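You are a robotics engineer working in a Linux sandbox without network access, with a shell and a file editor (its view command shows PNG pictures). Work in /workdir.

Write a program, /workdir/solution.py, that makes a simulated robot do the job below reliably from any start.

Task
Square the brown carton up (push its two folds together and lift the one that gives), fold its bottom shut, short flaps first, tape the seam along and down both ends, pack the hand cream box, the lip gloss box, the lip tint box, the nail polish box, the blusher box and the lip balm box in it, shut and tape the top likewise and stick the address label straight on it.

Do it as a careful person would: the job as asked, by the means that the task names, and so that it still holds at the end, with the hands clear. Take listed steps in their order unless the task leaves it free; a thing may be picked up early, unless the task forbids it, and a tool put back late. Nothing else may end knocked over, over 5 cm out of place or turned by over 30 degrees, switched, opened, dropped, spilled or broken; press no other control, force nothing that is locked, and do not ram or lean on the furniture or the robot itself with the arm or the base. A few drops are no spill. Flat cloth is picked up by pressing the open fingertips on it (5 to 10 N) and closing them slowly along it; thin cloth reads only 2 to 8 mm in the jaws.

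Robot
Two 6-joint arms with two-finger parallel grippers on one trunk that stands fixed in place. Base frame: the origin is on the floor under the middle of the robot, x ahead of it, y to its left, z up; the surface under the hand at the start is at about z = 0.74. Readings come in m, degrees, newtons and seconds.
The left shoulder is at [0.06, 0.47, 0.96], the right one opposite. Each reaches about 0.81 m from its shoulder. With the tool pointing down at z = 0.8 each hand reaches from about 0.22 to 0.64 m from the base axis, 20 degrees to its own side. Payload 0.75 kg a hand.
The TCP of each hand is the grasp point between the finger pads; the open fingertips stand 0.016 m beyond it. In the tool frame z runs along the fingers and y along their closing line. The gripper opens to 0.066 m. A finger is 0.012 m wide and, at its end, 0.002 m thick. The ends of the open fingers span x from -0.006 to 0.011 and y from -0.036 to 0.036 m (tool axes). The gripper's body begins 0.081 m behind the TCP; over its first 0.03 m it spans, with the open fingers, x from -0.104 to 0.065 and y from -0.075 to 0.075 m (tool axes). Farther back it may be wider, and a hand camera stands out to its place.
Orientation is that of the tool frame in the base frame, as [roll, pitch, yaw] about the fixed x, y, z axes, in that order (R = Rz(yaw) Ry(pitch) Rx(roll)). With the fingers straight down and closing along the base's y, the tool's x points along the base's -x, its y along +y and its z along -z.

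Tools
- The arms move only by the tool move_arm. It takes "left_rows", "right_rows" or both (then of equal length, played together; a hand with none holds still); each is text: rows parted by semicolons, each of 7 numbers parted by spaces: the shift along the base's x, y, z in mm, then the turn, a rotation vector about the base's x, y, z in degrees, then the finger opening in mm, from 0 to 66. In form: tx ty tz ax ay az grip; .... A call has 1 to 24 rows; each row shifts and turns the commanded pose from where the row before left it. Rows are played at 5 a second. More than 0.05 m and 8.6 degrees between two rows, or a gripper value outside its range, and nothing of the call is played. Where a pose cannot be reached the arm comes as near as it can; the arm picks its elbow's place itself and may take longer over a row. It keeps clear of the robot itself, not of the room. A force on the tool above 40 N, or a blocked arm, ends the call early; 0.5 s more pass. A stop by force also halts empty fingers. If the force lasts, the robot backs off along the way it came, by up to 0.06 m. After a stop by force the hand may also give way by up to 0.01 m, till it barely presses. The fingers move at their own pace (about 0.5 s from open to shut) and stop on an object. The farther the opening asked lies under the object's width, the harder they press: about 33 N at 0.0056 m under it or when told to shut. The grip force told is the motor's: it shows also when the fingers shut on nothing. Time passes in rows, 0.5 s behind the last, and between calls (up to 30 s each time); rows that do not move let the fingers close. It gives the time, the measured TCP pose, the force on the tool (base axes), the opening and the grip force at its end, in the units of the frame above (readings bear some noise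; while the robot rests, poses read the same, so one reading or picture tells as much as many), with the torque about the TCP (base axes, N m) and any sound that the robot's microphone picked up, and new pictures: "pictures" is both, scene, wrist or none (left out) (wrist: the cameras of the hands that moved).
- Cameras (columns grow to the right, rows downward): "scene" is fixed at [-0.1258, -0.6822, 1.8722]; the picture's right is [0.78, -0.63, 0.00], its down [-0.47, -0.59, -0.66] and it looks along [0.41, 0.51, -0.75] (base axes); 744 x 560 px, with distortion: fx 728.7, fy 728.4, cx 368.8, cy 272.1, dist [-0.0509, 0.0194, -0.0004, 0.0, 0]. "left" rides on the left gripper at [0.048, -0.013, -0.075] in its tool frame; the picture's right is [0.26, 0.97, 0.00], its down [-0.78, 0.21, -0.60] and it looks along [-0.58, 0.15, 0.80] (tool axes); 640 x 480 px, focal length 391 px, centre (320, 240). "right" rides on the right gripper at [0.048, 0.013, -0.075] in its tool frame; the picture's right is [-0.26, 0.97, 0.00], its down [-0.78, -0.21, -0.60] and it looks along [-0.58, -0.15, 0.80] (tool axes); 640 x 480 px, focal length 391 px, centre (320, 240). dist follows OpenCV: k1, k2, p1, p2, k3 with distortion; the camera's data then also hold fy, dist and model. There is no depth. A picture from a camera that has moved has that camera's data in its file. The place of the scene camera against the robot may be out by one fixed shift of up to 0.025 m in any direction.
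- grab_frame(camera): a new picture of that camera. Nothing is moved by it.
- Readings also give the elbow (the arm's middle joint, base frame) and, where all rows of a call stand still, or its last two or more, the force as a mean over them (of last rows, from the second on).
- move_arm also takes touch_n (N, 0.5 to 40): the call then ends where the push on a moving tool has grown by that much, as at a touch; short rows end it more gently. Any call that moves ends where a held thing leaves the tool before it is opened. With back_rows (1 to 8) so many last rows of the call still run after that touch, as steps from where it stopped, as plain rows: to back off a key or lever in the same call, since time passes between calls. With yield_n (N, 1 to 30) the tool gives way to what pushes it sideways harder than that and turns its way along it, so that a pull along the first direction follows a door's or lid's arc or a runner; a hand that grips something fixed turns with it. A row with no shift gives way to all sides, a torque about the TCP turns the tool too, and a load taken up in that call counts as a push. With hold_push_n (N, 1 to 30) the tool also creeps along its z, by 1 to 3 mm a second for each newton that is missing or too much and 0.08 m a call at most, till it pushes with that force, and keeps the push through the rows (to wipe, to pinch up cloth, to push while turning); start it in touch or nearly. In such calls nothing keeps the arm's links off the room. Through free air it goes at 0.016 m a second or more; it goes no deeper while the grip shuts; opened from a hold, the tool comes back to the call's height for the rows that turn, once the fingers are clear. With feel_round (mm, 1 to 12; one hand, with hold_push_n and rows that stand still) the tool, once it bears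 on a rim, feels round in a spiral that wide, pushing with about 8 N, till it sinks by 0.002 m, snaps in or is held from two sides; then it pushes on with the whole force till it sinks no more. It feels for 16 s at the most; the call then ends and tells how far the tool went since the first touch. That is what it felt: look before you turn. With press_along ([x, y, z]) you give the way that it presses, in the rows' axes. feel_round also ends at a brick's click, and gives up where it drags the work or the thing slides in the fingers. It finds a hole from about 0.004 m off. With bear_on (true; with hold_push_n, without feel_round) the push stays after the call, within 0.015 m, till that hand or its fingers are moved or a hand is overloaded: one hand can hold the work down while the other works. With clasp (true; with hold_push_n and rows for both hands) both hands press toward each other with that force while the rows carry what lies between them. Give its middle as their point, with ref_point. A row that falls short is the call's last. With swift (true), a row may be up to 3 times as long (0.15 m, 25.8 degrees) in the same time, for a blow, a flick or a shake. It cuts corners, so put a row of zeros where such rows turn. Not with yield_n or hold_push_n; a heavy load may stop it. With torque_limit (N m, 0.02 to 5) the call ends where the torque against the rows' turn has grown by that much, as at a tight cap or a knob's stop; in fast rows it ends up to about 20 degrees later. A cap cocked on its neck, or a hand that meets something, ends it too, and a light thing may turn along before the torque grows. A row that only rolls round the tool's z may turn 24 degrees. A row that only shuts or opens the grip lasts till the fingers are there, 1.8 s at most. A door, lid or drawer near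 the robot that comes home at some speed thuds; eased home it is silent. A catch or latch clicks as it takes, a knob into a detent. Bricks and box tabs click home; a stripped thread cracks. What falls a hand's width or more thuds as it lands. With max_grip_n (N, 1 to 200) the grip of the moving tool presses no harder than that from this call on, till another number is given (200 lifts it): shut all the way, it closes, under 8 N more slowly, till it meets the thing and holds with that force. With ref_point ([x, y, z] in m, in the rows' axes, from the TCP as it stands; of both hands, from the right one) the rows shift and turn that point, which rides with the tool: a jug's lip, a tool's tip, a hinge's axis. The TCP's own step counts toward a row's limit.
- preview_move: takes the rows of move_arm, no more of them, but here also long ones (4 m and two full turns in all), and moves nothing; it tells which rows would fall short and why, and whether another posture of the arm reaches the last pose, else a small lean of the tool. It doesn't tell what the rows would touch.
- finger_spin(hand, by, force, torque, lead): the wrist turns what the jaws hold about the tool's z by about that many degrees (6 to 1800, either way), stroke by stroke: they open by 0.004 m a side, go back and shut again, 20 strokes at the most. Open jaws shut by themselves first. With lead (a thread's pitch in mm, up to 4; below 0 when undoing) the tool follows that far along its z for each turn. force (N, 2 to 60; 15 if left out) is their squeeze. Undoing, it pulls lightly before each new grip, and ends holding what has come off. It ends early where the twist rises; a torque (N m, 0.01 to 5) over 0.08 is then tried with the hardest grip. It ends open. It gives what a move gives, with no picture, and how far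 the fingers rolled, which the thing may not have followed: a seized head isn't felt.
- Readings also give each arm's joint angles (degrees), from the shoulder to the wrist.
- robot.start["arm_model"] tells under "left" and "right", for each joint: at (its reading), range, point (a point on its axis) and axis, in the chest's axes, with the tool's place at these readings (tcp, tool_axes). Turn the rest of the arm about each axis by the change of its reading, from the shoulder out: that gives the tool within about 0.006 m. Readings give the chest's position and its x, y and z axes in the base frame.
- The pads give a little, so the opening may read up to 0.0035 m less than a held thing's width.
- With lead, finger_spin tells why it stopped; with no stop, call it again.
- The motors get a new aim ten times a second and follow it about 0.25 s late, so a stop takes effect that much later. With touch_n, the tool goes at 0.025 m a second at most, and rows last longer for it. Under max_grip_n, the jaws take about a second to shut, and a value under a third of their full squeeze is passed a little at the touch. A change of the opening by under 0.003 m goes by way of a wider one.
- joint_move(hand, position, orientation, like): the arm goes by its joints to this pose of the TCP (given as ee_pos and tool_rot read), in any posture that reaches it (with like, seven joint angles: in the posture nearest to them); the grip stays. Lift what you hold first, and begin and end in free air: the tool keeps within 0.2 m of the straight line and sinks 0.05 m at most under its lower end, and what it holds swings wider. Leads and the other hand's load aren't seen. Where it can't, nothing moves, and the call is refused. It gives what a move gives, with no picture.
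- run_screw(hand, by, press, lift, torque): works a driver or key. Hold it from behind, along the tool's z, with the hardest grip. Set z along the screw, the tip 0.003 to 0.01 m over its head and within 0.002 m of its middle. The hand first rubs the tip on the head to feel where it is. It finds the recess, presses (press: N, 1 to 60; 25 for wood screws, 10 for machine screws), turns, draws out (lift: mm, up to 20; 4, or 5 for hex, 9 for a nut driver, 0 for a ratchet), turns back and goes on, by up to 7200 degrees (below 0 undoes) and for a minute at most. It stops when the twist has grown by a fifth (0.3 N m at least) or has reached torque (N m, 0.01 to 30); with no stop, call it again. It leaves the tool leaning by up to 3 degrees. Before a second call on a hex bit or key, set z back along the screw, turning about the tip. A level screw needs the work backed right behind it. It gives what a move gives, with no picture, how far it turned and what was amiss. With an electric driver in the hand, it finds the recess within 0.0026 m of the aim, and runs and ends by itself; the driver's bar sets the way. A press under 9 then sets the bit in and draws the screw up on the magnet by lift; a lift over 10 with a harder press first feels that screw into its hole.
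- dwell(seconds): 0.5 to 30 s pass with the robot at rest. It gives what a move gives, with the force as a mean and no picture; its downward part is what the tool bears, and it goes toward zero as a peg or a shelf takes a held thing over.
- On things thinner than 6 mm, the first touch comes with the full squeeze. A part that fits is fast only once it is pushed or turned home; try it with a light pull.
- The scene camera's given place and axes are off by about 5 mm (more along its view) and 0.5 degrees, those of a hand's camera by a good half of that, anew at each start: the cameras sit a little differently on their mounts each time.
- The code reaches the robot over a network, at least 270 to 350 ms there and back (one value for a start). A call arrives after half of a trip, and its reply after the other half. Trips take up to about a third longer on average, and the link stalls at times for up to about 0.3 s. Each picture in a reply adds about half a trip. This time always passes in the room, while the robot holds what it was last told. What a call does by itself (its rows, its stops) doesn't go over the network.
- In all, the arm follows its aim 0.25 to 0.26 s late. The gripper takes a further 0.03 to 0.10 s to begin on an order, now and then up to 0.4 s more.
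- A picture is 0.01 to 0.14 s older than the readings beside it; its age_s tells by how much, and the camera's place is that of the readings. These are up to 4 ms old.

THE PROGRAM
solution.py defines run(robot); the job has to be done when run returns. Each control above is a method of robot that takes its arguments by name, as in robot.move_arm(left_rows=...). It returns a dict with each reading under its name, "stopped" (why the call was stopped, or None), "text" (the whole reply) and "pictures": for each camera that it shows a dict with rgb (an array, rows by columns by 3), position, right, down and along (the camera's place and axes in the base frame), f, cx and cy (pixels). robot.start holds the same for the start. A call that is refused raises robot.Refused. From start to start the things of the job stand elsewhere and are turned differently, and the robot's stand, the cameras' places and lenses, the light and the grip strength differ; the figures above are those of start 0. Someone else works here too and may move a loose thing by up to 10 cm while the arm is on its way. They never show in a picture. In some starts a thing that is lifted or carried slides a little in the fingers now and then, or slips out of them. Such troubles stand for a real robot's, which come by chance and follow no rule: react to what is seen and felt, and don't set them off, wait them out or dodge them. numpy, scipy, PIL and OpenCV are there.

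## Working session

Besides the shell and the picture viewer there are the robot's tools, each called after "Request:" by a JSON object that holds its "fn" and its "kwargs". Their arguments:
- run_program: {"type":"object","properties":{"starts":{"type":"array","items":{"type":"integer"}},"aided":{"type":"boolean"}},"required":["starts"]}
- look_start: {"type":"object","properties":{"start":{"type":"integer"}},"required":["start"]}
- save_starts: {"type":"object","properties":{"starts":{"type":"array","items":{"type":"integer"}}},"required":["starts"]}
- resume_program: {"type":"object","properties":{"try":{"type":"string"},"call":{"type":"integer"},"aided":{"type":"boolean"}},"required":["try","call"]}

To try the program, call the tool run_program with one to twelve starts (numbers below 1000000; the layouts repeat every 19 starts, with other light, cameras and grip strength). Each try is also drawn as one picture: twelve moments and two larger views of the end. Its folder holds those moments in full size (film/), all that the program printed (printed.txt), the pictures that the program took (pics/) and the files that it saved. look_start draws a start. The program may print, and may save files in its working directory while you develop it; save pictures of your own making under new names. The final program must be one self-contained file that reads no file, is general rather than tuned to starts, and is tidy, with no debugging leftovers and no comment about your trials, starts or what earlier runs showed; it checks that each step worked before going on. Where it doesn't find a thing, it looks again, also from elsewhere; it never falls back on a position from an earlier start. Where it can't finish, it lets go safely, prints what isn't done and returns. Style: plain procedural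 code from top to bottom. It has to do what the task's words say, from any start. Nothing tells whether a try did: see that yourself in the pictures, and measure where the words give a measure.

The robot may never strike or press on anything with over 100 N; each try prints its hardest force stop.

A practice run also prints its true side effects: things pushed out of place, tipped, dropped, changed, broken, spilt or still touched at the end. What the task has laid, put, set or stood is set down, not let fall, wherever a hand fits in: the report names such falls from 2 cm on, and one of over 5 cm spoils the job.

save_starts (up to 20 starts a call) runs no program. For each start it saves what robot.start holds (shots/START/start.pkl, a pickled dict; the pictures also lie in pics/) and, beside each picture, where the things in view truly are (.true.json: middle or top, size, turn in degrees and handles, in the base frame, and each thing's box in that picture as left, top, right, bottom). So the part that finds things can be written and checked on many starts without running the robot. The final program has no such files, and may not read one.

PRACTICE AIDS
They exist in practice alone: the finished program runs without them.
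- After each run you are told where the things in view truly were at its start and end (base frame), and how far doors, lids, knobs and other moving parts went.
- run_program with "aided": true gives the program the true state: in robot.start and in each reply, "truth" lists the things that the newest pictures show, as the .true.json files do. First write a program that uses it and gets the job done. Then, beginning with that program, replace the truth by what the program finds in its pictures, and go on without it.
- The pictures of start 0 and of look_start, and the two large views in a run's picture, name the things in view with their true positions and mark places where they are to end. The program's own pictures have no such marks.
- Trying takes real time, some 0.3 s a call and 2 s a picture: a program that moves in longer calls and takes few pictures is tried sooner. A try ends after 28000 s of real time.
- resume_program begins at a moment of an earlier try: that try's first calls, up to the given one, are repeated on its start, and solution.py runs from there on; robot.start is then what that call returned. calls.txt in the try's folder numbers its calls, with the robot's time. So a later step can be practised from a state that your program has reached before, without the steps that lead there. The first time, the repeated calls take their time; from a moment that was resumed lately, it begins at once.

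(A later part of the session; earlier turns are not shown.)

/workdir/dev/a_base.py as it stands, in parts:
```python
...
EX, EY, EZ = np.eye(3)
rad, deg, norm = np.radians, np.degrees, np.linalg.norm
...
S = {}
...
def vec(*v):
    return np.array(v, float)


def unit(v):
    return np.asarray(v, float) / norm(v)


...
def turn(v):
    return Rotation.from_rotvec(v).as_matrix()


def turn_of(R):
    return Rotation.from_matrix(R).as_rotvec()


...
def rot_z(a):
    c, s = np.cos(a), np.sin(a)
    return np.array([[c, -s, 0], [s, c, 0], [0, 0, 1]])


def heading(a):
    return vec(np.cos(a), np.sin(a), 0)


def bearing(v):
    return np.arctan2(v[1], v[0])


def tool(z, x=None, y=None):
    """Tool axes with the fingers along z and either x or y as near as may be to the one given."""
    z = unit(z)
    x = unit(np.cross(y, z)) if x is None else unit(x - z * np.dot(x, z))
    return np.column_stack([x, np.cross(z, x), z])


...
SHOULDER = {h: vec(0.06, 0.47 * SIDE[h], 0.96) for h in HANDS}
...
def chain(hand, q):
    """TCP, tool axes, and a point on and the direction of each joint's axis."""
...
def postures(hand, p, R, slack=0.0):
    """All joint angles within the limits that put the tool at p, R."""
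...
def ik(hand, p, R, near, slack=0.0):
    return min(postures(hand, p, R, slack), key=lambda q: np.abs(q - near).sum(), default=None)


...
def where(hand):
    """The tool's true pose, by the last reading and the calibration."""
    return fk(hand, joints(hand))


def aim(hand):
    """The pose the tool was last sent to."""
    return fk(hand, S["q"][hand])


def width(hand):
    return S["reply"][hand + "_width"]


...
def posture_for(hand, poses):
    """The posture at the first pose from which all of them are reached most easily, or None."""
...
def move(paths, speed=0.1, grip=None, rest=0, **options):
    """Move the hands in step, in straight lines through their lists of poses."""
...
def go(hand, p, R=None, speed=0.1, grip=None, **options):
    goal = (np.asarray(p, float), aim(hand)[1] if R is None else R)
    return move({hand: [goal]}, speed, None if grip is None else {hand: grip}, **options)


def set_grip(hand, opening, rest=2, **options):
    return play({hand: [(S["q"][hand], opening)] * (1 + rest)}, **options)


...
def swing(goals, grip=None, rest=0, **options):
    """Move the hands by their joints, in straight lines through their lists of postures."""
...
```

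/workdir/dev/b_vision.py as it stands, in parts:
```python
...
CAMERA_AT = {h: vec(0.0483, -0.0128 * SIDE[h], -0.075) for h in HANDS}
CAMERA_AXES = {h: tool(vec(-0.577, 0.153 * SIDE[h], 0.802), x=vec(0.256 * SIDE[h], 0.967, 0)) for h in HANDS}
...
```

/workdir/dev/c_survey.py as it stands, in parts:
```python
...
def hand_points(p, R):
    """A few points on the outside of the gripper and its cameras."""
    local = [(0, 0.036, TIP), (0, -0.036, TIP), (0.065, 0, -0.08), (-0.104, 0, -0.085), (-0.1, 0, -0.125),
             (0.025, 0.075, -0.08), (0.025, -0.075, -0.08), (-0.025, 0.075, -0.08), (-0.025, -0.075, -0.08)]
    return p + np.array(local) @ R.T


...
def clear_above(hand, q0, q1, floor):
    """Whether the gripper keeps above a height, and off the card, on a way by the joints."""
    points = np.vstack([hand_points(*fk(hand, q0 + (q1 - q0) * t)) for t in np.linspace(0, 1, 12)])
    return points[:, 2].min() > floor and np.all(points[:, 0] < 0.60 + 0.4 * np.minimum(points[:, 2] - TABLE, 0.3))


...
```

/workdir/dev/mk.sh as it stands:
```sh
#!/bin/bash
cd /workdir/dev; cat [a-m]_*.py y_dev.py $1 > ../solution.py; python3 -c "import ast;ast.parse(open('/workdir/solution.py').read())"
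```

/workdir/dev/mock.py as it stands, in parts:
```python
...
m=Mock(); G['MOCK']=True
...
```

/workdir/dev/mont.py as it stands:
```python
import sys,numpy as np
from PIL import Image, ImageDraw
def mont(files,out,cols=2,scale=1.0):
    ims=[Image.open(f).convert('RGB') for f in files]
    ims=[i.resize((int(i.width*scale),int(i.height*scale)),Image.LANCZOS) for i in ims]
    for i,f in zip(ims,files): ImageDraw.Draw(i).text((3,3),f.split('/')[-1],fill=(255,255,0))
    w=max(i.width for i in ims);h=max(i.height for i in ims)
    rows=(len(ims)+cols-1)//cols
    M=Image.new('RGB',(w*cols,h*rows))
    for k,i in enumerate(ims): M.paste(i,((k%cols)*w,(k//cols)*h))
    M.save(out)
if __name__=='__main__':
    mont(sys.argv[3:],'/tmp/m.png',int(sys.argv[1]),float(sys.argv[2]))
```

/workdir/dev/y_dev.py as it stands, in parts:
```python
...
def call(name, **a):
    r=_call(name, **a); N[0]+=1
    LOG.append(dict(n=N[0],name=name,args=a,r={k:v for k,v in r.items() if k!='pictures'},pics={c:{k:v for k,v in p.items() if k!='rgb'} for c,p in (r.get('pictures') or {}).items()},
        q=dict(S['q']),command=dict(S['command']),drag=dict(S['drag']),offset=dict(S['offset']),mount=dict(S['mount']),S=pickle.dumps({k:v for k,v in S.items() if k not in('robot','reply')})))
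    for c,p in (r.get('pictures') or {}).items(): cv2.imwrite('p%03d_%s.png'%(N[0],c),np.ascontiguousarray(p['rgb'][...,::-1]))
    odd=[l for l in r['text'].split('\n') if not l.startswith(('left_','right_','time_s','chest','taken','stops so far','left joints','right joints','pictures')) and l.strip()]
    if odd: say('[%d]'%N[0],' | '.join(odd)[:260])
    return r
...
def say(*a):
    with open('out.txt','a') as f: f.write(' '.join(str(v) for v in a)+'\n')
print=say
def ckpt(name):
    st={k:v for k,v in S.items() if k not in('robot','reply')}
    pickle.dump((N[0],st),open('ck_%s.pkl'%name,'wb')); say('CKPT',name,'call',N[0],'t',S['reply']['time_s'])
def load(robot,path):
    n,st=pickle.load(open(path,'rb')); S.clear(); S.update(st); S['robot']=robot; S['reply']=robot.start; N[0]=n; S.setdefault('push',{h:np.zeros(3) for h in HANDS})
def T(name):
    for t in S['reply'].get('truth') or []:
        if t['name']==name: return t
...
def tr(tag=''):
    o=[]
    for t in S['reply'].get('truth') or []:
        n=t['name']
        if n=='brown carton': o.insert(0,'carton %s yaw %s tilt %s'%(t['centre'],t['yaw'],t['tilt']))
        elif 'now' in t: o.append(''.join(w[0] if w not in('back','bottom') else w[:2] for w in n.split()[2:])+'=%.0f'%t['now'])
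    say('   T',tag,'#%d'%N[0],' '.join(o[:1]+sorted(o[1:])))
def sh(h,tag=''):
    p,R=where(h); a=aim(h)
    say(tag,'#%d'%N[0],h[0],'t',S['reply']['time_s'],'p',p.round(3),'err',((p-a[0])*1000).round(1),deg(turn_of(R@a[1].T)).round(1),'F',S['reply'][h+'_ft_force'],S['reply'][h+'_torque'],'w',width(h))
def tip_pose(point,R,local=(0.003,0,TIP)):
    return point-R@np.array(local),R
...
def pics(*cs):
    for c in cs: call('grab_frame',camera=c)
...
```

```bash
cd /workdir/dev; cat >> y_dev.py <<'E'
def look(h,eye,tgt,floor=0.835):
    best=None
    for roll in range(-180,180,15):
        Rc=tool(unit(tgt-eye),y=heading(bearing(eye-SHOULDER[h]))+0.5*EZ)@rot_z(rad(roll)); R=Rc@turn(-0.15*EX)@CAMERA_AXES[h].T
        p=eye-R@CAMERA_AT[h]
        for q in postures(h,p,R):
            if hand_points(p,R)[:,2].min()>floor and clear_above(h,S['q'][h],q,floor-0.01) and chain(h,q)[2][3][2]>0.9:
                c=np.abs(q-S['q'][h]).sum()+2*abs(q[3])
                if best is None or c<best[0]: best=(c,q)
    if best is None: say('no view',eye); return
    swing({h:[best[1]]},rest=2,pictures='wrist')
def tg(*names):
    for n in names:
        t=T(n); say('   ',n,t and {k:v for k,v in t.items() if k not in('name','box','size')})
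def extra():
    known=('hand cream','lip ','nail','blusher','address','brown carton','label feeder','white','red tape gun')
    for t in S['reply'].get('truth') or []:
        if not t['name'].startswith(known): say('   X',{k:v for k,v in t.items() if k!='box'})
E
cat > x11.py <<'E'
RESUME=('007_start11','cal')
def main():
    g=vec(0.467,-0.253,0.774); Rg=rot_z(rad(5.5))
    R=tool(-EZ,x=-Rg[:,0]); p=g+Rg@vec(-0.042,-0.017,-0.003)
    swing({'right':[ik('right',p+0.10*EZ,R,S['q']['right'])]},grip={'right':0.05})
    go('right',p,R,0.06,rest=2,pictures='wrist'); sh('right'); tg('red tape gun')
    set_grip('right',0,rest=3); sh('right'); say(S['reply']['right_grip_force'])
    go('right',p+0.03*EZ,R,0.03,rest=3,pictures='wrist'); sh('right'); tg('red tape gun')
    go('right',p+0.12*EZ,R,0.06,rest=3,pictures='both'); sh('right'); tg('red tape gun')
    ckpt('lift')
    call('dwell',seconds=3); pics('right'); tg('red tape gun')
    R2=tool(heading(rad(50)),x=EZ)
    q=ik('right',vec(0.48,-0.06,1.02),R2,S['q']['right']); say(deg(q),deg(S['q']['right']))
    swing({'right':[ik('right',p+0.26*EZ,R,S['q']['right']),q]},rest=2,pictures='both'); sh('right'); tg('red tape gun')
    ckpt('up')
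    look('left',vec(0.55,0.17,0.97),vec(0.48,-0.05,0.88)); tg('red tape gun')
E
./mk.sh x11.py; python3 mock.py
```

```text
    red tape gun None
0
    red tape gun None
    red tape gun None
CKPT lift call 20 t 14.3
    red tape gun None
[ 41.39    21.1357 110.2569 167.102   42.1199   9.6399] [28.1228 17.8914 99.1764 -0.     62.9323 22.6228]
    red tape gun None
CKPT up call 24 t 25.1
    red tape gun None
CKPT end call 25 t 30.4
```

Request:
{"fn": "resume_program", "kwargs": {"try": "007_start11", "call": 15, "aided": true}}

```text
start 11: the program ran to its end; ended at 84 s after 10 calls; force stops 0; side effects: pc gun is still touched; pc gun does not stay where it was left; picture: runs/019_start11/film.png
truly, at the start (base frame, m): brown carton middle [0.466, 0.104, 0.742], turned -91.0 degrees; hand cream box middle [0.587, 0.385, 0.762], turned -92.0 degrees; brown carton inside top [0.424, 0.105, 0.813], turned -91.0 degrees; lip gloss box middle [0.589, 0.46, 0.758], turned -92.0 degrees; lip tint box middle [0.445, 0.313, 0.759], turned -92.0 degrees; nail polish box middle [0.585, 0.31, 0.762], turned -92.0 degrees; blusher box middle [0.447, 0.388, 0.757], turned -92.0 degrees; lip balm box middle [0.449, 0.463, 0.758], turned -92.0 degrees; address label middle [0.441, -0.398, 0.82], turned -84.0 degrees; brown carton back bottom flap middle [0.379, -0.034, 0.751], turned to 0.0 degrees (shut 90.0, open 0.0); brown carton front bottom flap middle [0.382, 0.106, 0.742], turned to 0.0 degrees (shut 90.0, open 0.0); brown carton right bottom flap middle [0.382, -0.064, 0.744], turned to -0.0 degrees (shut 90.0, open 0.0); brown carton left bottom flap middle [0.387, 0.136, 0.748], turned to 0.0 degrees (shut 90.0, open 0.0); brown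 carton back wall middle [0.463, -0.036, 0.751], turned to 178.0 degrees (shut 90.0, open 0.0); brown carton right wall middle [0.462, -0.067, 0.744], turned to 2.0 degrees (shut 90.0, open 0.0); brown carton left wall middle [0.467, 0.134, 0.748], turned to 2.0 degrees (shut 90.0, open 0.0)
truly, at the end (base frame, m): hand cream box middle [0.587, 0.385, 0.762], turned -92.0 degrees; brown carton inside top [0.424, 0.105, 0.813], turned -91.0 degrees; lip gloss box middle [0.589, 0.46, 0.758], turned -92.0 degrees; lip tint box middle [0.445, 0.313, 0.759], turned -92.0 degrees; nail polish box middle [0.585, 0.31, 0.762], turned -92.0 degrees; blusher box middle [0.447, 0.388, 0.757], turned -92.0 degrees; lip balm box middle [0.449, 0.463, 0.758], turned -92.0 degrees; address label middle [0.441, -0.398, 0.82], turned -84.0 degrees; red tape gun middle [0.505, -0.051, 0.969], turned 51.0 degrees; brown carton left top flap middle [0.547, 0.132, 0.748], turned to 0.0 degrees (shut 90.0, open 0.0); brown carton front top flap middle [0.55, 0.101, 0.742], turned to 0.0 degrees (shut 90.0, open 0.0); brown carton left wall middle [0.467, 0.134, 0.748], turned to 2.0 degrees (shut 90.0, open 0.0); brown carton back top flap middle [0.546, -0.038, 0.751], turned to 0.0 degrees (shut 90.0, open 0.0); brown carton back wall middle [0.463, -0.036, 0.751], turned to 178.0 degrees (shut 90.0, open 0.0); brown carton left bottom flap middle [0.387, 0.136, 0.748], turned to 0.0 degrees (shut 90.0, open 0.0); brown carton front bottom flap middle [0.382, 0.106, 0.742], turned to 0.0 degrees (shut 90.0, open 0.0)
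truly, parts that move: brown carton back bottom flap turns from 90 (shut) to 0 (open) degrees: 0 at the start, 0 to 0 on the way, 0 at the end; brown carton front bottom flap turns from 90 (shut) to 0 (open) degrees: 0 at the start, 0 to 0 on the way, 0 at the end; brown carton right bottom flap turns from 90 (shut) to 0 (open) degrees: -0 at the start, -0 to -0 on the way, -0 at the end; brown carton left bottom flap turns from 90 (shut) to 0 (open) degrees: 0 at the start, 0 to 0 on the way, 0 at the end; brown carton back wall turns from 90 (shut) to 0 (open) degrees: 178 at the start, 178 to 178 on the way, 178 at the end; brown carton right wall turns from 90 (shut) to 0 (open) degrees: 2 at the start, 2 to 2 on the way, 2 at the end; brown carton left wall turns from 90 (shut) to 0 (open) degrees: 2 at the start, 2 to 2 on the way, 2 at the end; brown carton right top flap turns from 90 (shut) to 0 (open) degrees: -0 at the start, -0 to -0 on the way, -0 at the end
```

```bash
cd /workdir/dev; cat > last.sh <<'E'
#!/bin/bash
# print out.txt of the newest run and make a montage of its pictures: last.sh cols scale [glob]
d=$(ls -d /workdir/runs/* | tail -1); echo $d; cat $d/out.txt; python3 /workdir/dev/mont.py ${1:-3} ${2:-0.7} $(ls $d/${3:-p[0-9]*}.png)
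E
chmod +x last.sh; ./last.sh 4 0.6
```

```text
/workdir/runs/019_start11
 #17 r t 57.1 p [ 0.428 -0.274  0.772] err [0.7 0.3 1. ] [-0.  -0.1  0.3] F [1.6, 1.3, 4.5] [-0.19, 0.26, 0.01] w 0.05
    red tape gun {'centre': [0.462, -0.255, 0.774], 'yaw': 6.0, 'tilt': 0, 'foot_top_z': [0.745, 0.803], 'handles': [[0.371, -0.282, 0.774]]}
 #18 r t 59.1 p [ 0.428 -0.274  0.772] err [ 0.7 -0.1  0.5] [-0.  -0.2  0.4] F [4.4, 2.4, 7.2] [-0.23, 0.42, -0.02] w 0.0217
33.3
 #19 r t 61.6 p [ 0.424 -0.275  0.795] err [-2.6 -1.4 -6.1] [-0.4  0.7  0.3] F [0.0, 0.3, -11.5] [-0.01, -0.08, -0.04] w 0.0217
    red tape gun {'centre': [0.46, -0.256, 0.791], 'yaw': 5.0, 'tilt': 7, 'foot_top_z': [0.743, 0.839], 'handles': [[0.369, -0.282, 0.803]]}
 #20 r t 64.9 p [ 0.425 -0.274  0.884] err [-1.5  0.1 -6.8] [-0.5  1.   0.3] F [2.6, 0.4, -11.3] [-0.03, -0.15, 0.08] w 0.0217
    red tape gun {'centre': [0.458, -0.256, 0.854], 'yaw': 5.0, 'tilt': 36, 'foot_top_z': [0.739, 0.969], 'handles': [[0.385, -0.28, 0.91]]}
CKPT lift call 20 t 64.9
    red tape gun {'centre': [0.459, -0.256, 0.855], 'yaw': 5.0, 'tilt': 37, 'foot_top_z': [0.739, 0.972], 'handles': [[0.386, -0.279, 0.912]]}
[ 41.39    21.1357 110.2569 167.102   42.1199   9.6399] [28.1228 17.8914 99.1764 -0.     62.9323 22.6228]
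 #24 r t 77.6 p [ 0.479 -0.06   1.015] err [-0.9 -0.2 -5.3] [-0.5  0.8  0.1] F [1.0, 0.3, -0.2] [0.05, -0.07, 0.13] w 0.0217
    red tape gun {'centre': [0.505, -0.05, 0.971], 'yaw': 51.0, 'tilt': 128, 'foot_top_z': [0.832, 1.111], 'handles': [[0.456, -0.085, 1.045]]}
CKPT up call 24 t 77.6
    red tape gun {'centre': [0.505, -0.051, 0.969], 'yaw': 51.0, 'tilt': 128, 'foot_top_z': [0.829, 1.108], 'handles': [[0.455, -0.085, 1.043]]}
CKPT end call 25 t 83.3
```

View /tmp/m.png

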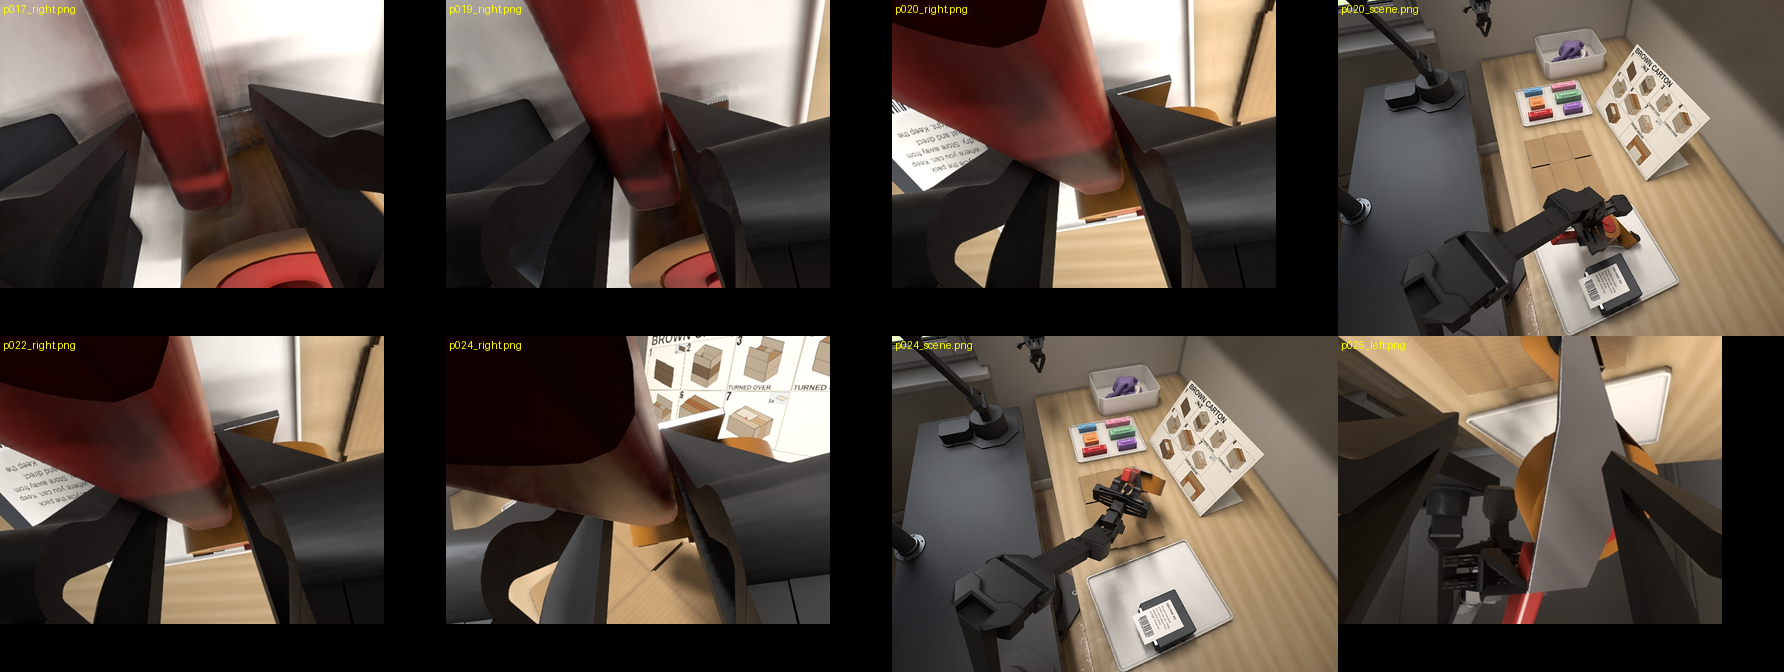

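```bash
cd /workdir/dev
cat > x12.py <<'E'
RESUME=('019_start11','up')
t=rad(38); GR=np.column_stack([vec(-np.cos(t),0,np.sin(t)),EY,vec(-np.sin(t),0,-np.cos(t))]); GP=vec(-0.044,0.016,0.029)
ROLLER=vec(0.147,-0.047,0)
def gun(c,d,tv,phi):
    """tool pose with the roller centre at c, contact direction d, travel tv"""
    phi=rad(phi); x=d*np.cos(phi)+tv*np.sin(phi); y=d*np.sin(phi)-tv*np.cos(phi); Rg=np.column_stack([x,y,np.cross(x,y)])
    R=Rg@GR.T
    return c-Rg@ROLLER-R@GP,R
def main():
    tv=heading(rad(140)); a=vec(0.52,-0.085,0.753+0.012)
    u=unit(vec(0.46,-0.03,0)-vec(0.53,0.17,0))
    RL=tool(u*np.sin(rad(25))-EZ*np.cos(rad(25)),x=-u)
    ql=ik('left',*tip_pose(vec(0.53,0.17,0.82),RL),S['q']['left'])
    path=[gun(a+0.06*EZ,-EZ,tv,-10),gun(a+0.2*tv,-EZ,tv,-10)]
    qr=posture_for('right',path); say(deg(qr),deg(ql))
    swing({'left':[ql],'right':[qr]},rest=2,pictures='wrist'); tg('red tape gun'); say(aim('right')[0]+aim('right')[1]@GP)
    S['push']['left']=-8*EZ
    move({'left':[tip_pose(vec(0.53,0.17,0.749),RL)]},0.05)
    move({'right':[gun(a+0.012*EZ,-EZ,tv,-10)]},0.05,rest=2); pics('left'); sh('right'); tg('red tape gun')
    ckpt('over')
    S['push']['right']=-5*EZ
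    move({'right':[gun(a,-EZ,tv,-10)]},0.02,rest=2); pics('left'); sh('right'); tg('red tape gun'); extra()
    for s in (0.02,0.05,0.09,0.13):
        move({'right':[gun(a+s*tv,-EZ,tv,-10)]},0.03,rest=1); pics('left'); sh('right'); tg('red tape gun'); extra()
    ckpt('laid')
    S['push']['right']=0*EZ
    move({'right':[gun(a+s*tv+0.05*EZ,-EZ,tv,-10)]},0.03,rest=1); pics('left','scene'); sh('right'); tg('red tape gun'); extra(); tr()
E
./mk.sh x12.py; python3 mock.py | grep -v "gun None"
```

```text
AttributeError: 'NoneType' object has no attribute 'degrees'

The above exception was the direct cause of the following exception:

Traceback (most recent call last):
  File "/workdir/solution.py", line 757, in run
    main()
    ~~~~^^
  File "/workdir/solution.py", line 794, in main
    qr=posture_for('right',path); say(deg(qr),deg(ql))
                                      ~~~^^^^
TypeError: loop of ufunc does not support argument 0 of type NoneType which has no callable degrees method

CKPT end call 24 t 1
```

Request:
{"fn": "resume_program", "kwargs": {"try": "019_start11", "call": 24, "aided": true}}

```text
start 11: the program ran to its end; ended at 78 s after 0 calls; force stops 0; side effects: pc gun is still touched; pc gun does not stay where it was left; picture: runs/020_start11/film.png
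truly, at the start (base frame, m): brown carton middle [0.466, 0.104, 0.742], turned -91.0 degrees; hand cream box middle [0.587, 0.385, 0.762], turned -92.0 degrees; brown carton inside top [0.424, 0.105, 0.813], turned -91.0 degrees; lip gloss box middle [0.589, 0.46, 0.758], turned -92.0 degrees; lip tint box middle [0.445, 0.313, 0.759], turned -92.0 degrees; nail polish box middle [0.585, 0.31, 0.762], turned -92.0 degrees; blusher box middle [0.447, 0.388, 0.757], turned -92.0 degrees; lip balm box middle [0.449, 0.463, 0.758], turned -92.0 degrees; address label middle [0.441, -0.398, 0.82], turned -84.0 degrees; brown carton back bottom flap middle [0.379, -0.034, 0.751], turned to 0.0 degrees (shut 90.0, open 0.0); brown carton front bottom flap middle [0.382, 0.106, 0.742], turned to 0.0 degrees (shut 90.0, open 0.0); brown carton right bottom flap middle [0.382, -0.064, 0.744], turned to -0.0 degrees (shut 90.0, open 0.0); brown carton left bottom flap middle [0.387, 0.136, 0.748], turned to 0.0 degrees (shut 90.0, open 0.0); brown carton back wall middle [0.463, -0.036, 0.751], turned to 178.0 degrees (shut 90.0, open 0.0); brown carton right wall middle [0.462, -0.067, 0.744], turned to 2.0 degrees (shut 90.0, open 0.0); brown carton left wall middle [0.467, 0.134, 0.748], turned to 2.0 degrees (shut 90.0, open 0.0)
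truly, at the end (base frame, m): hand cream box middle [0.587, 0.385, 0.762], turned -92.0 degrees; brown carton inside top [0.424, 0.105, 0.813], turned -91.0 degrees; lip gloss box middle [0.589, 0.46, 0.758], turned -92.0 degrees; lip tint box middle [0.445, 0.313, 0.759], turned -92.0 degrees; nail polish box middle [0.585, 0.31, 0.762], turned -92.0 degrees; blusher box middle [0.447, 0.388, 0.757], turned -92.0 degrees; lip balm box middle [0.449, 0.463, 0.758], turned -92.0 degrees; address label middle [0.441, -0.398, 0.82], turned -84.0 degrees; red tape gun middle [0.505, -0.05, 0.971], turned 51.0 degrees; brown carton back wall middle [0.463, -0.036, 0.751], turned to 178.0 degrees (shut 90.0, open 0.0); brown carton right wall middle [0.462, -0.067, 0.744], turned to 2.0 degrees (shut 90.0, open 0.0); brown carton back top flap middle [0.546, -0.038, 0.751], turned to 0.0 degrees (shut 90.0, open 0.0); brown carton right top flap middle [0.542, -0.068, 0.744], turned to -0.0 degrees (shut 90.0, open 0.0); brown carton back bottom flap middle [0.379, -0.034, 0.751], turned to 0.0 degrees (shut 90.0, open 0.0); brown carton front top flap middle [0.55, 0.101, 0.742], turned to 0.0 degrees (shut 90.0, open 0.0); brown carton left wall middle [0.467, 0.134, 0.748], turned to 2.0 degrees (shut 90.0, open 0.0)
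truly, parts that move: brown carton back bottom flap turns from 90 (shut) to 0 (open) degrees: 0 at the start, 0 to 0 on the way, 0 at the end; brown carton front bottom flap turns from 90 (shut) to 0 (open) degrees: 0 at the start, 0 to 0 on the way, 0 at the end; brown carton right bottom flap turns from 90 (shut) to 0 (open) degrees: -0 at the start, -0 to -0 on the way, -0 at the end; brown carton left bottom flap turns from 90 (shut) to 0 (open) degrees: 0 at the start, 0 to 0 on the way, 0 at the end; brown carton back wall turns from 90 (shut) to 0 (open) degrees: 178 at the start, 178 to 178 on the way, 178 at the end; brown carton right wall turns from 90 (shut) to 0 (open) degrees: 2 at the start, 2 to 2 on the way, 2 at the end; brown carton left wall turns from 90 (shut) to 0 (open) degrees: 2 at the start, 2 to 2 on the way, 2 at the end; brown carton right top flap turns from 90 (shut) to 0 (open) degrees: -0 at the start, -0 to -0 on the way, -0 at the end
```

```bash
cd /workdir/dev; ./last.sh 4 0.7
```

```text
/workdir/runs/020_start11
AttributeError: 'NoneType' object has no attribute 'degrees'

The above exception was the direct cause of the following exception:

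Traceback (most recent call last):
  File "solution.py", line 757, in run
    main()
    ~~~~^^
  File "solution.py", line 794, in main
    qr=posture_for('right',path); say(deg(qr),deg(ql))
                                      ~~~^^^^
TypeError: loop of ufunc does not support argument 0 of type NoneType which has no callable degrees method

CKPT end call 24 t 77.6ls: cannot access '/workdir/runs/020_start11/p[0-9]*.png': No such file or directory
Traceback (most recent call last):
  File "/workdir/dev/mont.py", line 13, in <module>
    mont(sys.argv[3:],'/tmp/m.png',int(sys.argv[1]),float(sys.argv[2]))
    ~~~~^^^^^^^^^^^^^^^^^^^^^^^^^^^^^^^^^^^^^^^^^^^^^^^^^^^^^^^^^^^^^^^
  File "/workdir/dev/mont.py", line 7, in mont
    w=max(i.width for i in ims);h=max(i.height for i in ims)
ValueError: max() iterable argument is empty
```

View /tmp/m.png

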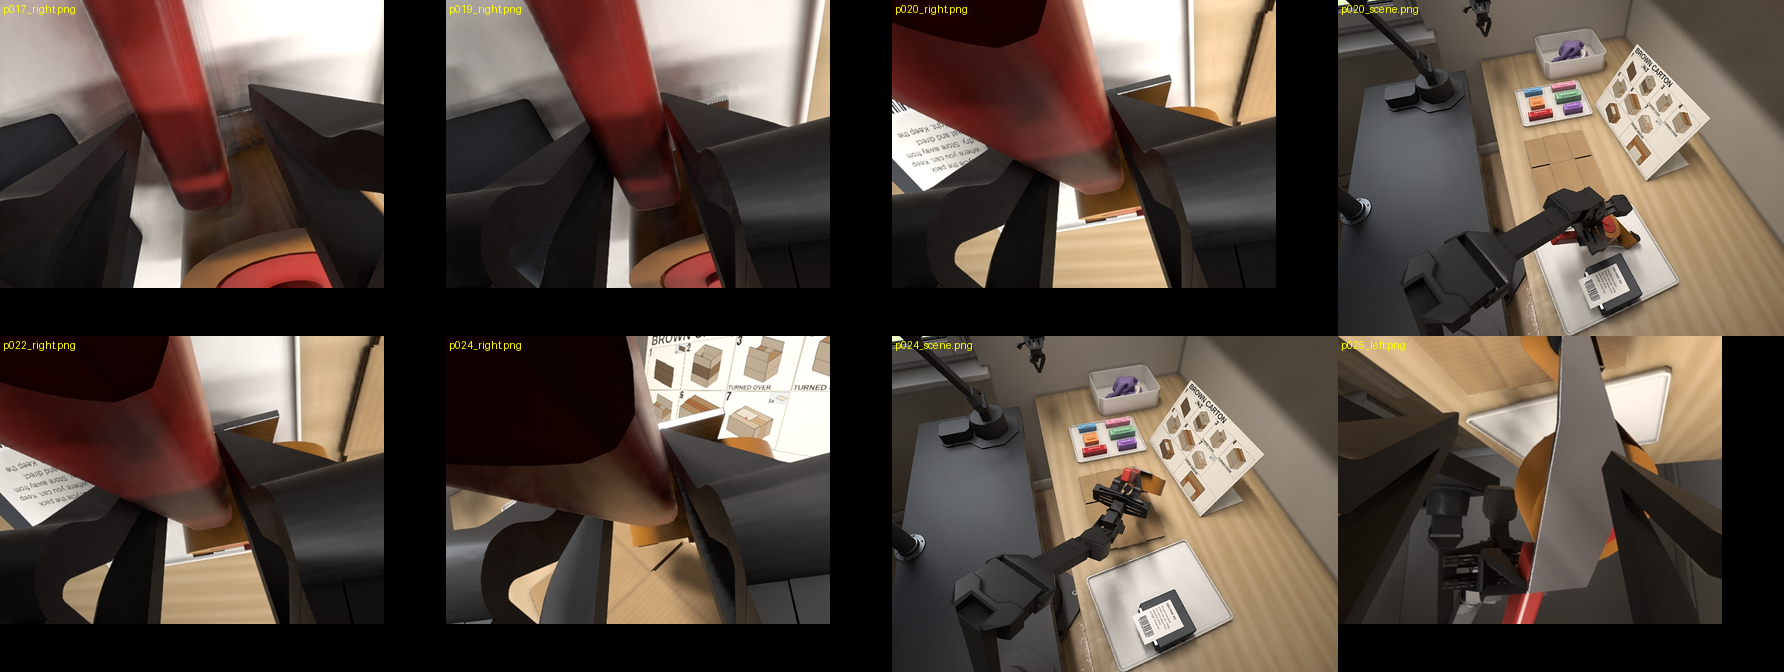

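```bash
cd /workdir/dev; python3 - <<'E'
exec(open('off.py').read())
exec(open('x12.py').read())
for hd in (140,125,110,160):
  tv=heading(rad(hd)); a=vec(0.52,-0.085,0.765)
  print(hd)
  for s in (0,0.07,0.14):
    print([deg(q).round() for q in postures('right',*gun(a+s*tv,-EZ,tv,-10),slack=1)])
E
```

```text
140
[array([ 40.,  23.,  92.,   9.,  13., 157.]), array([  40.,   23.,   92., -171.,  -13.,  -23.])]
[array([  49.,   22.,   94.,  -23.,   13., -166.]), array([ 49.,  22.,  94., 157., -13.,  14.])]
[array([  58.,   22.,   92.,  -43.,   18., -141.]), array([ 58.,  22.,  92., 137., -18.,  39.])]
125
[array([  45.,   24.,   90.,  -44.,   20., -139.]), array([ 45.,  24.,  90., 136., -20.,  41.])]
[array([  53.,   27.,   85.,  -50.,   27., -130.]), array([ 53.,  27.,  85., 130., -27.,  50.])]
[array([  61.,   32.,   76.,  -50.,   35., -126.]), array([ 61.,  32.,  76., 130., -35.,  54.])]
110
[array([  49.,   28.,   84.,  -55.,   36., -118.]), array([ 49.,  28.,  84., 125., -36.,  62.])]
[array([  56.,   35.,   71.,  -53.,   44., -119.]), array([ 56.,  35.,  71., 127., -44.,  61.])]
[array([  62.,   45.,   52.,  -49.,   54., -123.]), array([ 62.,  45.,  52., 131., -54.,  57.])]
160
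[array([33., 25., 88., 54., 29., 99.]), array([  33.,   25.,   88., -126.,  -29.,  -81.])]
[array([ 41.,  19.,  98.,  55.,  21., 100.]), array([  41.,   19.,   98., -125.,  -21.,  -80.])]
[array([ 50.,  14., 106.,  51.,  13., 110.]), array([  50.,   14.,  106., -129.,  -13.,  -70.])]
```

```bash
cd /workdir/dev; sed -i 's/tv=heading(rad(140))/tv=heading(rad(125))/; s/a+0.2\*tv/a+0.14*tv/' x12.py; ./mk.sh x12.py; python3 mock.py | grep -v "gun None"
```

```text
[  44.8271   20.3382   83.678   -30.6567   28.0578 -154.1432] [-23.4479  47.6497  62.0986 -26.5749  70.4231  94.9289]
[ 0.5319 -0.102   0.9779]
CKPT over call 30 t 18.9
CKPT laid call 40 t 30.0
CKPT end call 43 t 32.9
```

Request:
{"fn": "resume_program", "kwargs": {"try": "019_start11", "call": 24, "aided": true}}

```text
start 11: the program ran to its end; ended at 114 s after 19 calls; force stops 0; side effects: pc gun is still touched; pc carton left is still touched; pc carton left top is still touched; picture: runs/021_start11/film.png
truly, at the start (base frame, m): brown carton middle [0.466, 0.104, 0.742], turned -91.0 degrees; hand cream box middle [0.587, 0.385, 0.762], turned -92.0 degrees; brown carton inside top [0.424, 0.105, 0.813], turned -91.0 degrees; lip gloss box middle [0.589, 0.46, 0.758], turned -92.0 degrees; lip tint box middle [0.445, 0.313, 0.759], turned -92.0 degrees; nail polish box middle [0.585, 0.31, 0.762], turned -92.0 degrees; blusher box middle [0.447, 0.388, 0.757], turned -92.0 degrees; lip balm box middle [0.449, 0.463, 0.758], turned -92.0 degrees; address label middle [0.441, -0.398, 0.82], turned -84.0 degrees; brown carton back bottom flap middle [0.379, -0.034, 0.751], turned to 0.0 degrees (shut 90.0, open 0.0); brown carton front bottom flap middle [0.382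, 0.106, 0.742], turned to 0.0 degrees (shut 90.0, open 0.0); brown carton right bottom flap middle [0.382, -0.064, 0.744], turned to -0.0 degrees (shut 90.0, open 0.0); brown carton left bottom flap middle [0.387, 0.136, 0.748], turned to 0.0 degrees (shut 90.0, open 0.0); brown carton back wall middle [0.463, -0.036, 0.751], turned to 178.0 degrees (shut 90.0, open 0.0); brown carton right wall middle [0.462, -0.067, 0.744], turned to 2.0 degrees (shut 90.0, open 0.0); brown carton left wall middle [0.467, 0.134, 0.748], turned to 2.0 degrees (shut 90.0, open 0.0)
truly, at the end (base frame, m): brown carton middle [0.469, 0.103, 0.742], turned -92.0 degrees; hand cream box middle [0.587, 0.385, 0.762], turned -92.0 degrees; brown carton inside top [0.427, 0.104, 0.814], turned -92.0 degrees; lip gloss box middle [0.589, 0.46, 0.758], turned -92.0 degrees; lip tint box middle [0.445, 0.313, 0.759], turned -92.0 degrees; nail polish box middle [0.585, 0.31, 0.762], turned -92.0 degrees; blusher box middle [0.447, 0.388, 0.757], turned -92.0 degrees; lip balm box middle [0.449, 0.463, 0.758], turned -92.0 degrees; address label middle [0.441, -0.398, 0.82], turned -84.0 degrees; brown carton left top flap middle [0.55, 0.13, 0.748], turned to 0.4 degrees (shut 90.0, open 0.0); brown carton left wall middle [0.47, 0.133, 0.748], turned to 2.0 degrees (shut 90.0, open 0.0); brown carton front top flap middle [0.553, 0.1, 0.742], turned to -0.0 degrees (shut 90.0, open 0.0); red tape gun middle [0.457, 0.005, 0.954], turned -44.0 degrees; brown carton left bottom flap middle [0.39, 0.136, 0.748], turned to 0.0 degrees (shut 90.0, open 0.0); brown carton front bottom flap middle [0.385, 0.106, 0.742], turned to 0.0 degrees (shut 90.0, open 0.0); brown carton back top flap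 middle [0.548, -0.04, 0.751], turned to 0.0 degrees (shut 90.0, open 0.0)
truly, parts that move: brown carton back bottom flap turns from 90 (shut) to 0 (open) degrees: 0 at the start, 0 to 0 on the way, 0 at the end; brown carton front bottom flap turns from 90 (shut) to 0 (open) degrees: 0 at the start, 0 to 0 on the way, 0 at the end; brown carton right bottom flap turns from 90 (shut) to 0 (open) degrees: -0 at the start, -0 to -0 on the way, -0 at the end; brown carton left bottom flap turns from 90 (shut) to 0 (open) degrees: 0 at the start, 0 to 0 on the way, 0 at the end; brown carton back wall turns from 90 (shut) to 0 (open) degrees: 178 at the start, 178 to 178 on the way, 178 at the end; brown carton right wall turns from 90 (shut) to 0 (open) degrees: 2 at the start, 2 to 2 on the way, 2 at the end; brown carton left wall turns from 90 (shut) to 0 (open) degrees: 2 at the start, 2 to 2 on the way, 2 at the end; brown carton back top flap turns from 90 (shut) to 0 (open) degrees: 0 at the start, 0 to 0 on the way, 0 at the end
```

```bash
cd /workdir/dev; ./last.sh 4 0.7
```

```text
/workdir/runs/021_start11
[  44.8271   20.3382   83.678   -30.6567   28.0578 -154.1432] [-23.4479  47.6497  62.0986 -26.5749  70.4231  94.9289]
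    red tape gun {'centre': [0.531, -0.104, 0.963], 'yaw': -42.0, 'tilt': 92, 'foot_top_z': [0.8, 1.125], 'handles': [[0.509, -0.079, 1.052]]}
[ 0.5319 -0.102   0.9779]
 #30 r t 96.2 p [ 0.519 -0.078  0.976] err [-1.8  0.9 -2.5] [ 0.2  0.7 -0.5] F [0.7, 1.0, 1.7] [-0.08, 0.32, -0.25] w 0.0217
    red tape gun {'centre': [0.531, -0.101, 0.927], 'yaw': -36.0, 'tilt': 93, 'foot_top_z': [0.764, 1.089], 'handles': [[0.508, -0.078, 1.016]]}
CKPT over call 30 t 96.2
 #32 r t 98.8 p [ 0.52  -0.079  0.962] err [-1.4 -0.3 -5. ] [-0.2  0.4 -0.4] F [-2.2, -1.9, 4.9] [-0.27, 0.23, -0.2] w 0.0217
    red tape gun {'centre': [0.531, -0.103, 0.912], 'yaw': -39.0, 'tilt': 93, 'foot_top_z': [0.75, 1.075], 'handles': [[0.509, -0.078, 1.002]]}
 #34 r t 101.2 p [ 0.511 -0.066  0.962] err [ 1.1 -2.8 -5.1] [-0.2  0.5 -0.7] F [-6.4, -9.1, 0.8] [0.27, 0.08, 0.18] w 0.0217
    red tape gun {'centre': [0.522, -0.089, 0.912], 'yaw': -40.0, 'tilt': 93, 'foot_top_z': [0.75, 1.075], 'handles': [[0.5, -0.064, 1.002]]}
 #36 r t 103.8 p [ 0.493 -0.04   0.962] err [ 0.1 -1.6 -5. ] [-0.3  0.7 -0.4] F [-5.6, -10.3, 1.3] [0.28, 0.1, 0.18] w 0.0217
    red tape gun {'centre': [0.503, -0.063, 0.912], 'yaw': -41.0, 'tilt': 92, 'foot_top_z': [0.75, 1.075], 'handles': [[0.482, -0.039, 1.002]]}
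 #38 r t 106.8 p [ 0.47  -0.007  0.962] err [ 0.5 -2.  -5.1] [-0.   0.6 -0.4] F [-6.1, -12.5, 0.1] [0.24, 0.12, 0.24] w 0.0217
    red tape gun {'centre': [0.481, -0.03, 0.912], 'yaw': -39.0, 'tilt': 93, 'foot_top_z': [0.75, 1.075], 'handles': [[0.46, -0.006, 1.002]]}
 #40 r t 109.8 p [0.447 0.025 0.961] err [ 0.8 -1.8 -5.5] [-0.3  0.6 -0.5] F [-6.2, -12.1, -0.3] [0.15, 0.04, 0.27] w 0.0217
    red tape gun {'centre': [0.459, 0.003, 0.912], 'yaw': -41.0, 'tilt': 92, 'foot_top_z': [0.75, 1.075], 'handles': [[0.437, 0.027, 1.002]]}
CKPT laid call 40 t 109.8
 #43 r t 113.2 p [0.446 0.028 1.002] err [ -0.9   0.7 -14.4] [-0.5  1.1 -0.8] F [0.6, 0.3, -11.0] [0.24, -0.08, 0.2] w 0.0217
    red tape gun {'centre': [0.457, 0.005, 0.954], 'yaw': -44.0, 'tilt': 92, 'foot_top_z': [0.792, 1.117], 'handles': [[0.436, 0.029, 1.044]]}
   T  #43 carton [0.469, 0.103, 0.742] yaw -92.0 tilt 0 batf=0 fbof=0 ftf=-0 lbof=0 ltf=0 lw=2
CKPT end call 43 t 113.2
```

View /tmp/m.png

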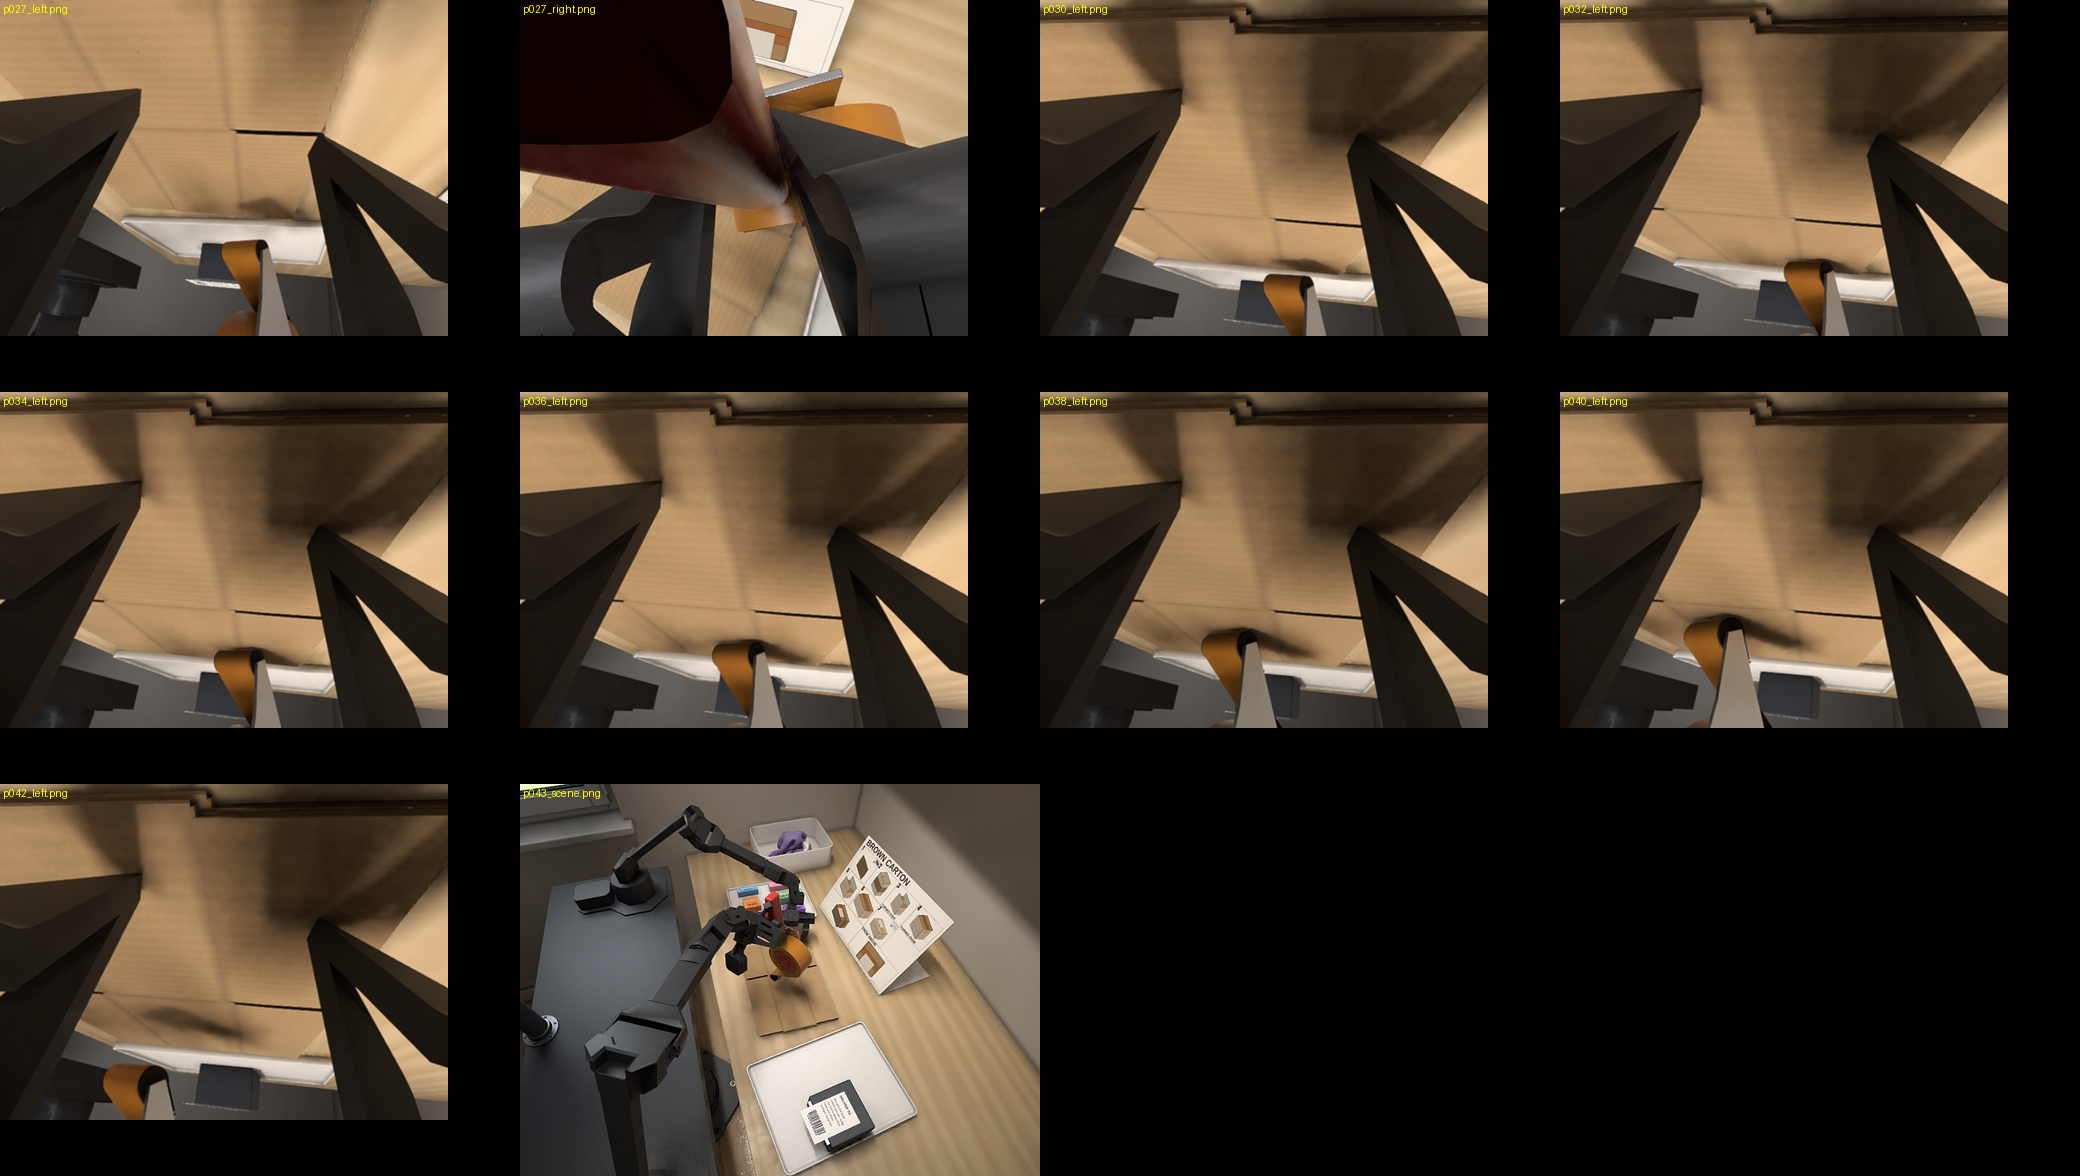

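```bash
cd /workdir/dev; cat > mont.py <<'E'
import sys,cv2,numpy as np,os
def mont(files,out,cols,scale):
    ims=[]
    for f in files:
        im=cv2.imread(f); im=cv2.resize(im,(int(640*scale),int(480*scale)),interpolation=cv2.INTER_AREA)
        if ('left' in f or 'right' in f) and not os.environ.get('RAW'):
            try:
                import pickle
                global LG
                if 'LG' not in globals(): LG={e['n']:e for e in pickle.load(open(os.path.dirname(f)+'/log.pkl','rb'))}
                b=os.path.basename(f)
                if LG[int(b[1:4])]['pics'][b[5:-4]]['down'][2]>0.2: im=im[::-1,::-1].copy()
            except Exception as e: pass
        cv2.putText(im,os.path.basename(f)[1:-4],(2,12),0,0.4,(0,255,255)); ims.append(im)
    while len(ims)%cols: ims.append(ims[0]*0)
    cv2.imwrite(out,np.vstack([np.hstack(ims[k:k+cols]) for k in range(0,len(ims),cols)]))
if os.path.exists('/tmp/m.png'): os.remove('/tmp/m.png')
mont(sys.argv[3:],'/tmp/m.png',int(sys.argv[1]),float(sys.argv[2]))
E
cat >> y_dev.py <<'E'
def gs(tag=''):
    t=T('red tape gun'); h='right'; p,R=where(h); a=aim(h); c=T('brown carton')
    say(tag,'#%d'%N[0],'err',((p-a[0])*1000).round(1),deg(turn_of(R@a[1].T)).round(1),'F',S['reply'][h+'_ft_force'],'w',width(h),'gun',t and (t['centre'],t['yaw'],t['tilt']),'cart',c and (c['centre'],c['yaw'],c['tilt'])); extra()
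E
python3 - <<'E'
s=open('/workdir/dev/x12.py').read()
s=s[:s.index('def main')].replace("RESUME=('019_start11','up')","RESUME=('021_start11',43)")+'''
def main():
    tv=heading(rad(125)); a=vec(0.50,-0.06,0.753+0.012)
    S['push']['left']=0*EZ; p,R=aim('left'); go('left',p+0.10*EZ)
    S['push']['right']=4*EZ
    move({'right':[gun(a+0.03*EZ,-EZ,tv,-10)]},0.08)
    look('left',vec(0.57,0.07,0.86),vec(0.485,-0.04,0.76),floor=0.80)
    for phi in (-10,30,-50):
        move({'right':[gun(a+0.03*EZ,-EZ,tv,phi)]},0.08,rest=2); gs('free %d'%phi)
        S['push']['right']=-10*EZ
        move({'right':[gun(a,-EZ,tv,phi)]},0.02,rest=5); pics('left'); gs('press')
        move({'right':[gun(a+0.04*tv,-EZ,tv,phi)]},0.03,rest=1); pics('left'); gs('drag')
        S['push']['right']=4*EZ
        move({'right':[gun(a+0.04*tv+0.03*EZ,-EZ,tv,phi)]},0.03,rest=1); pics('left'); gs('lift')
'''
open('/workdir/dev/x13.py','w').write(s)
E
./mk.sh x13.py; python3 mock.py | grep -v "gun None" | cut -c1-100
```

```text
no view [0.57 0.07 0.86]
free -10 #46 err [0.7 1.1 6.6] [ 0.5 -0.6  0.2] F [0, 0, 0] w 0.0 gun ([0.457, 0.005, 0.954], -44.0,
press #48 err [ -2.4  -3.4 -15.5] [-1.2  1.5 -0.5] F [0, 0, 0] w 0.0 gun ([0.457, 0.005, 0.954], -44
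drag #50 err [ -2.3  -3.4 -15.7] [-1.2  1.4 -0.5] F [0, 0, 0] w 0.0 gun ([0.457, 0.005, 0.954], -44.
lift #52 err [0.7 1.  6.6] [ 0.5 -0.6  0.2] F [0, 0, 0] w 0.0 gun ([0.457, 0.005, 0.954], -44.0, 92)
Traceback (most recent call last):
  File "/workdir/solution.py", line 757, in run
    main()
    ~~~~^^
  File "/workdir/solution.py", line 799, in main
    move({'right':[gun(a+0.03*EZ,-EZ,tv,phi)]},0.08,rest=2); gs('free %d'%phi)
    ~~~~^^^^^^^^^^^^^^^^^^^^^^^^^^^^^^^^^^^^^^^^^^^^^^^^^^^
  File "/workdir/solution.py", line 257, in move
    raise Unfinished("the %s hand cannot reach %s" % (h, np.round(last[h][0], 2)))
Unfinished: the right hand cannot reach [ 0.58 -0.16  0.95]

CKPT end call 52 t 15.0
```

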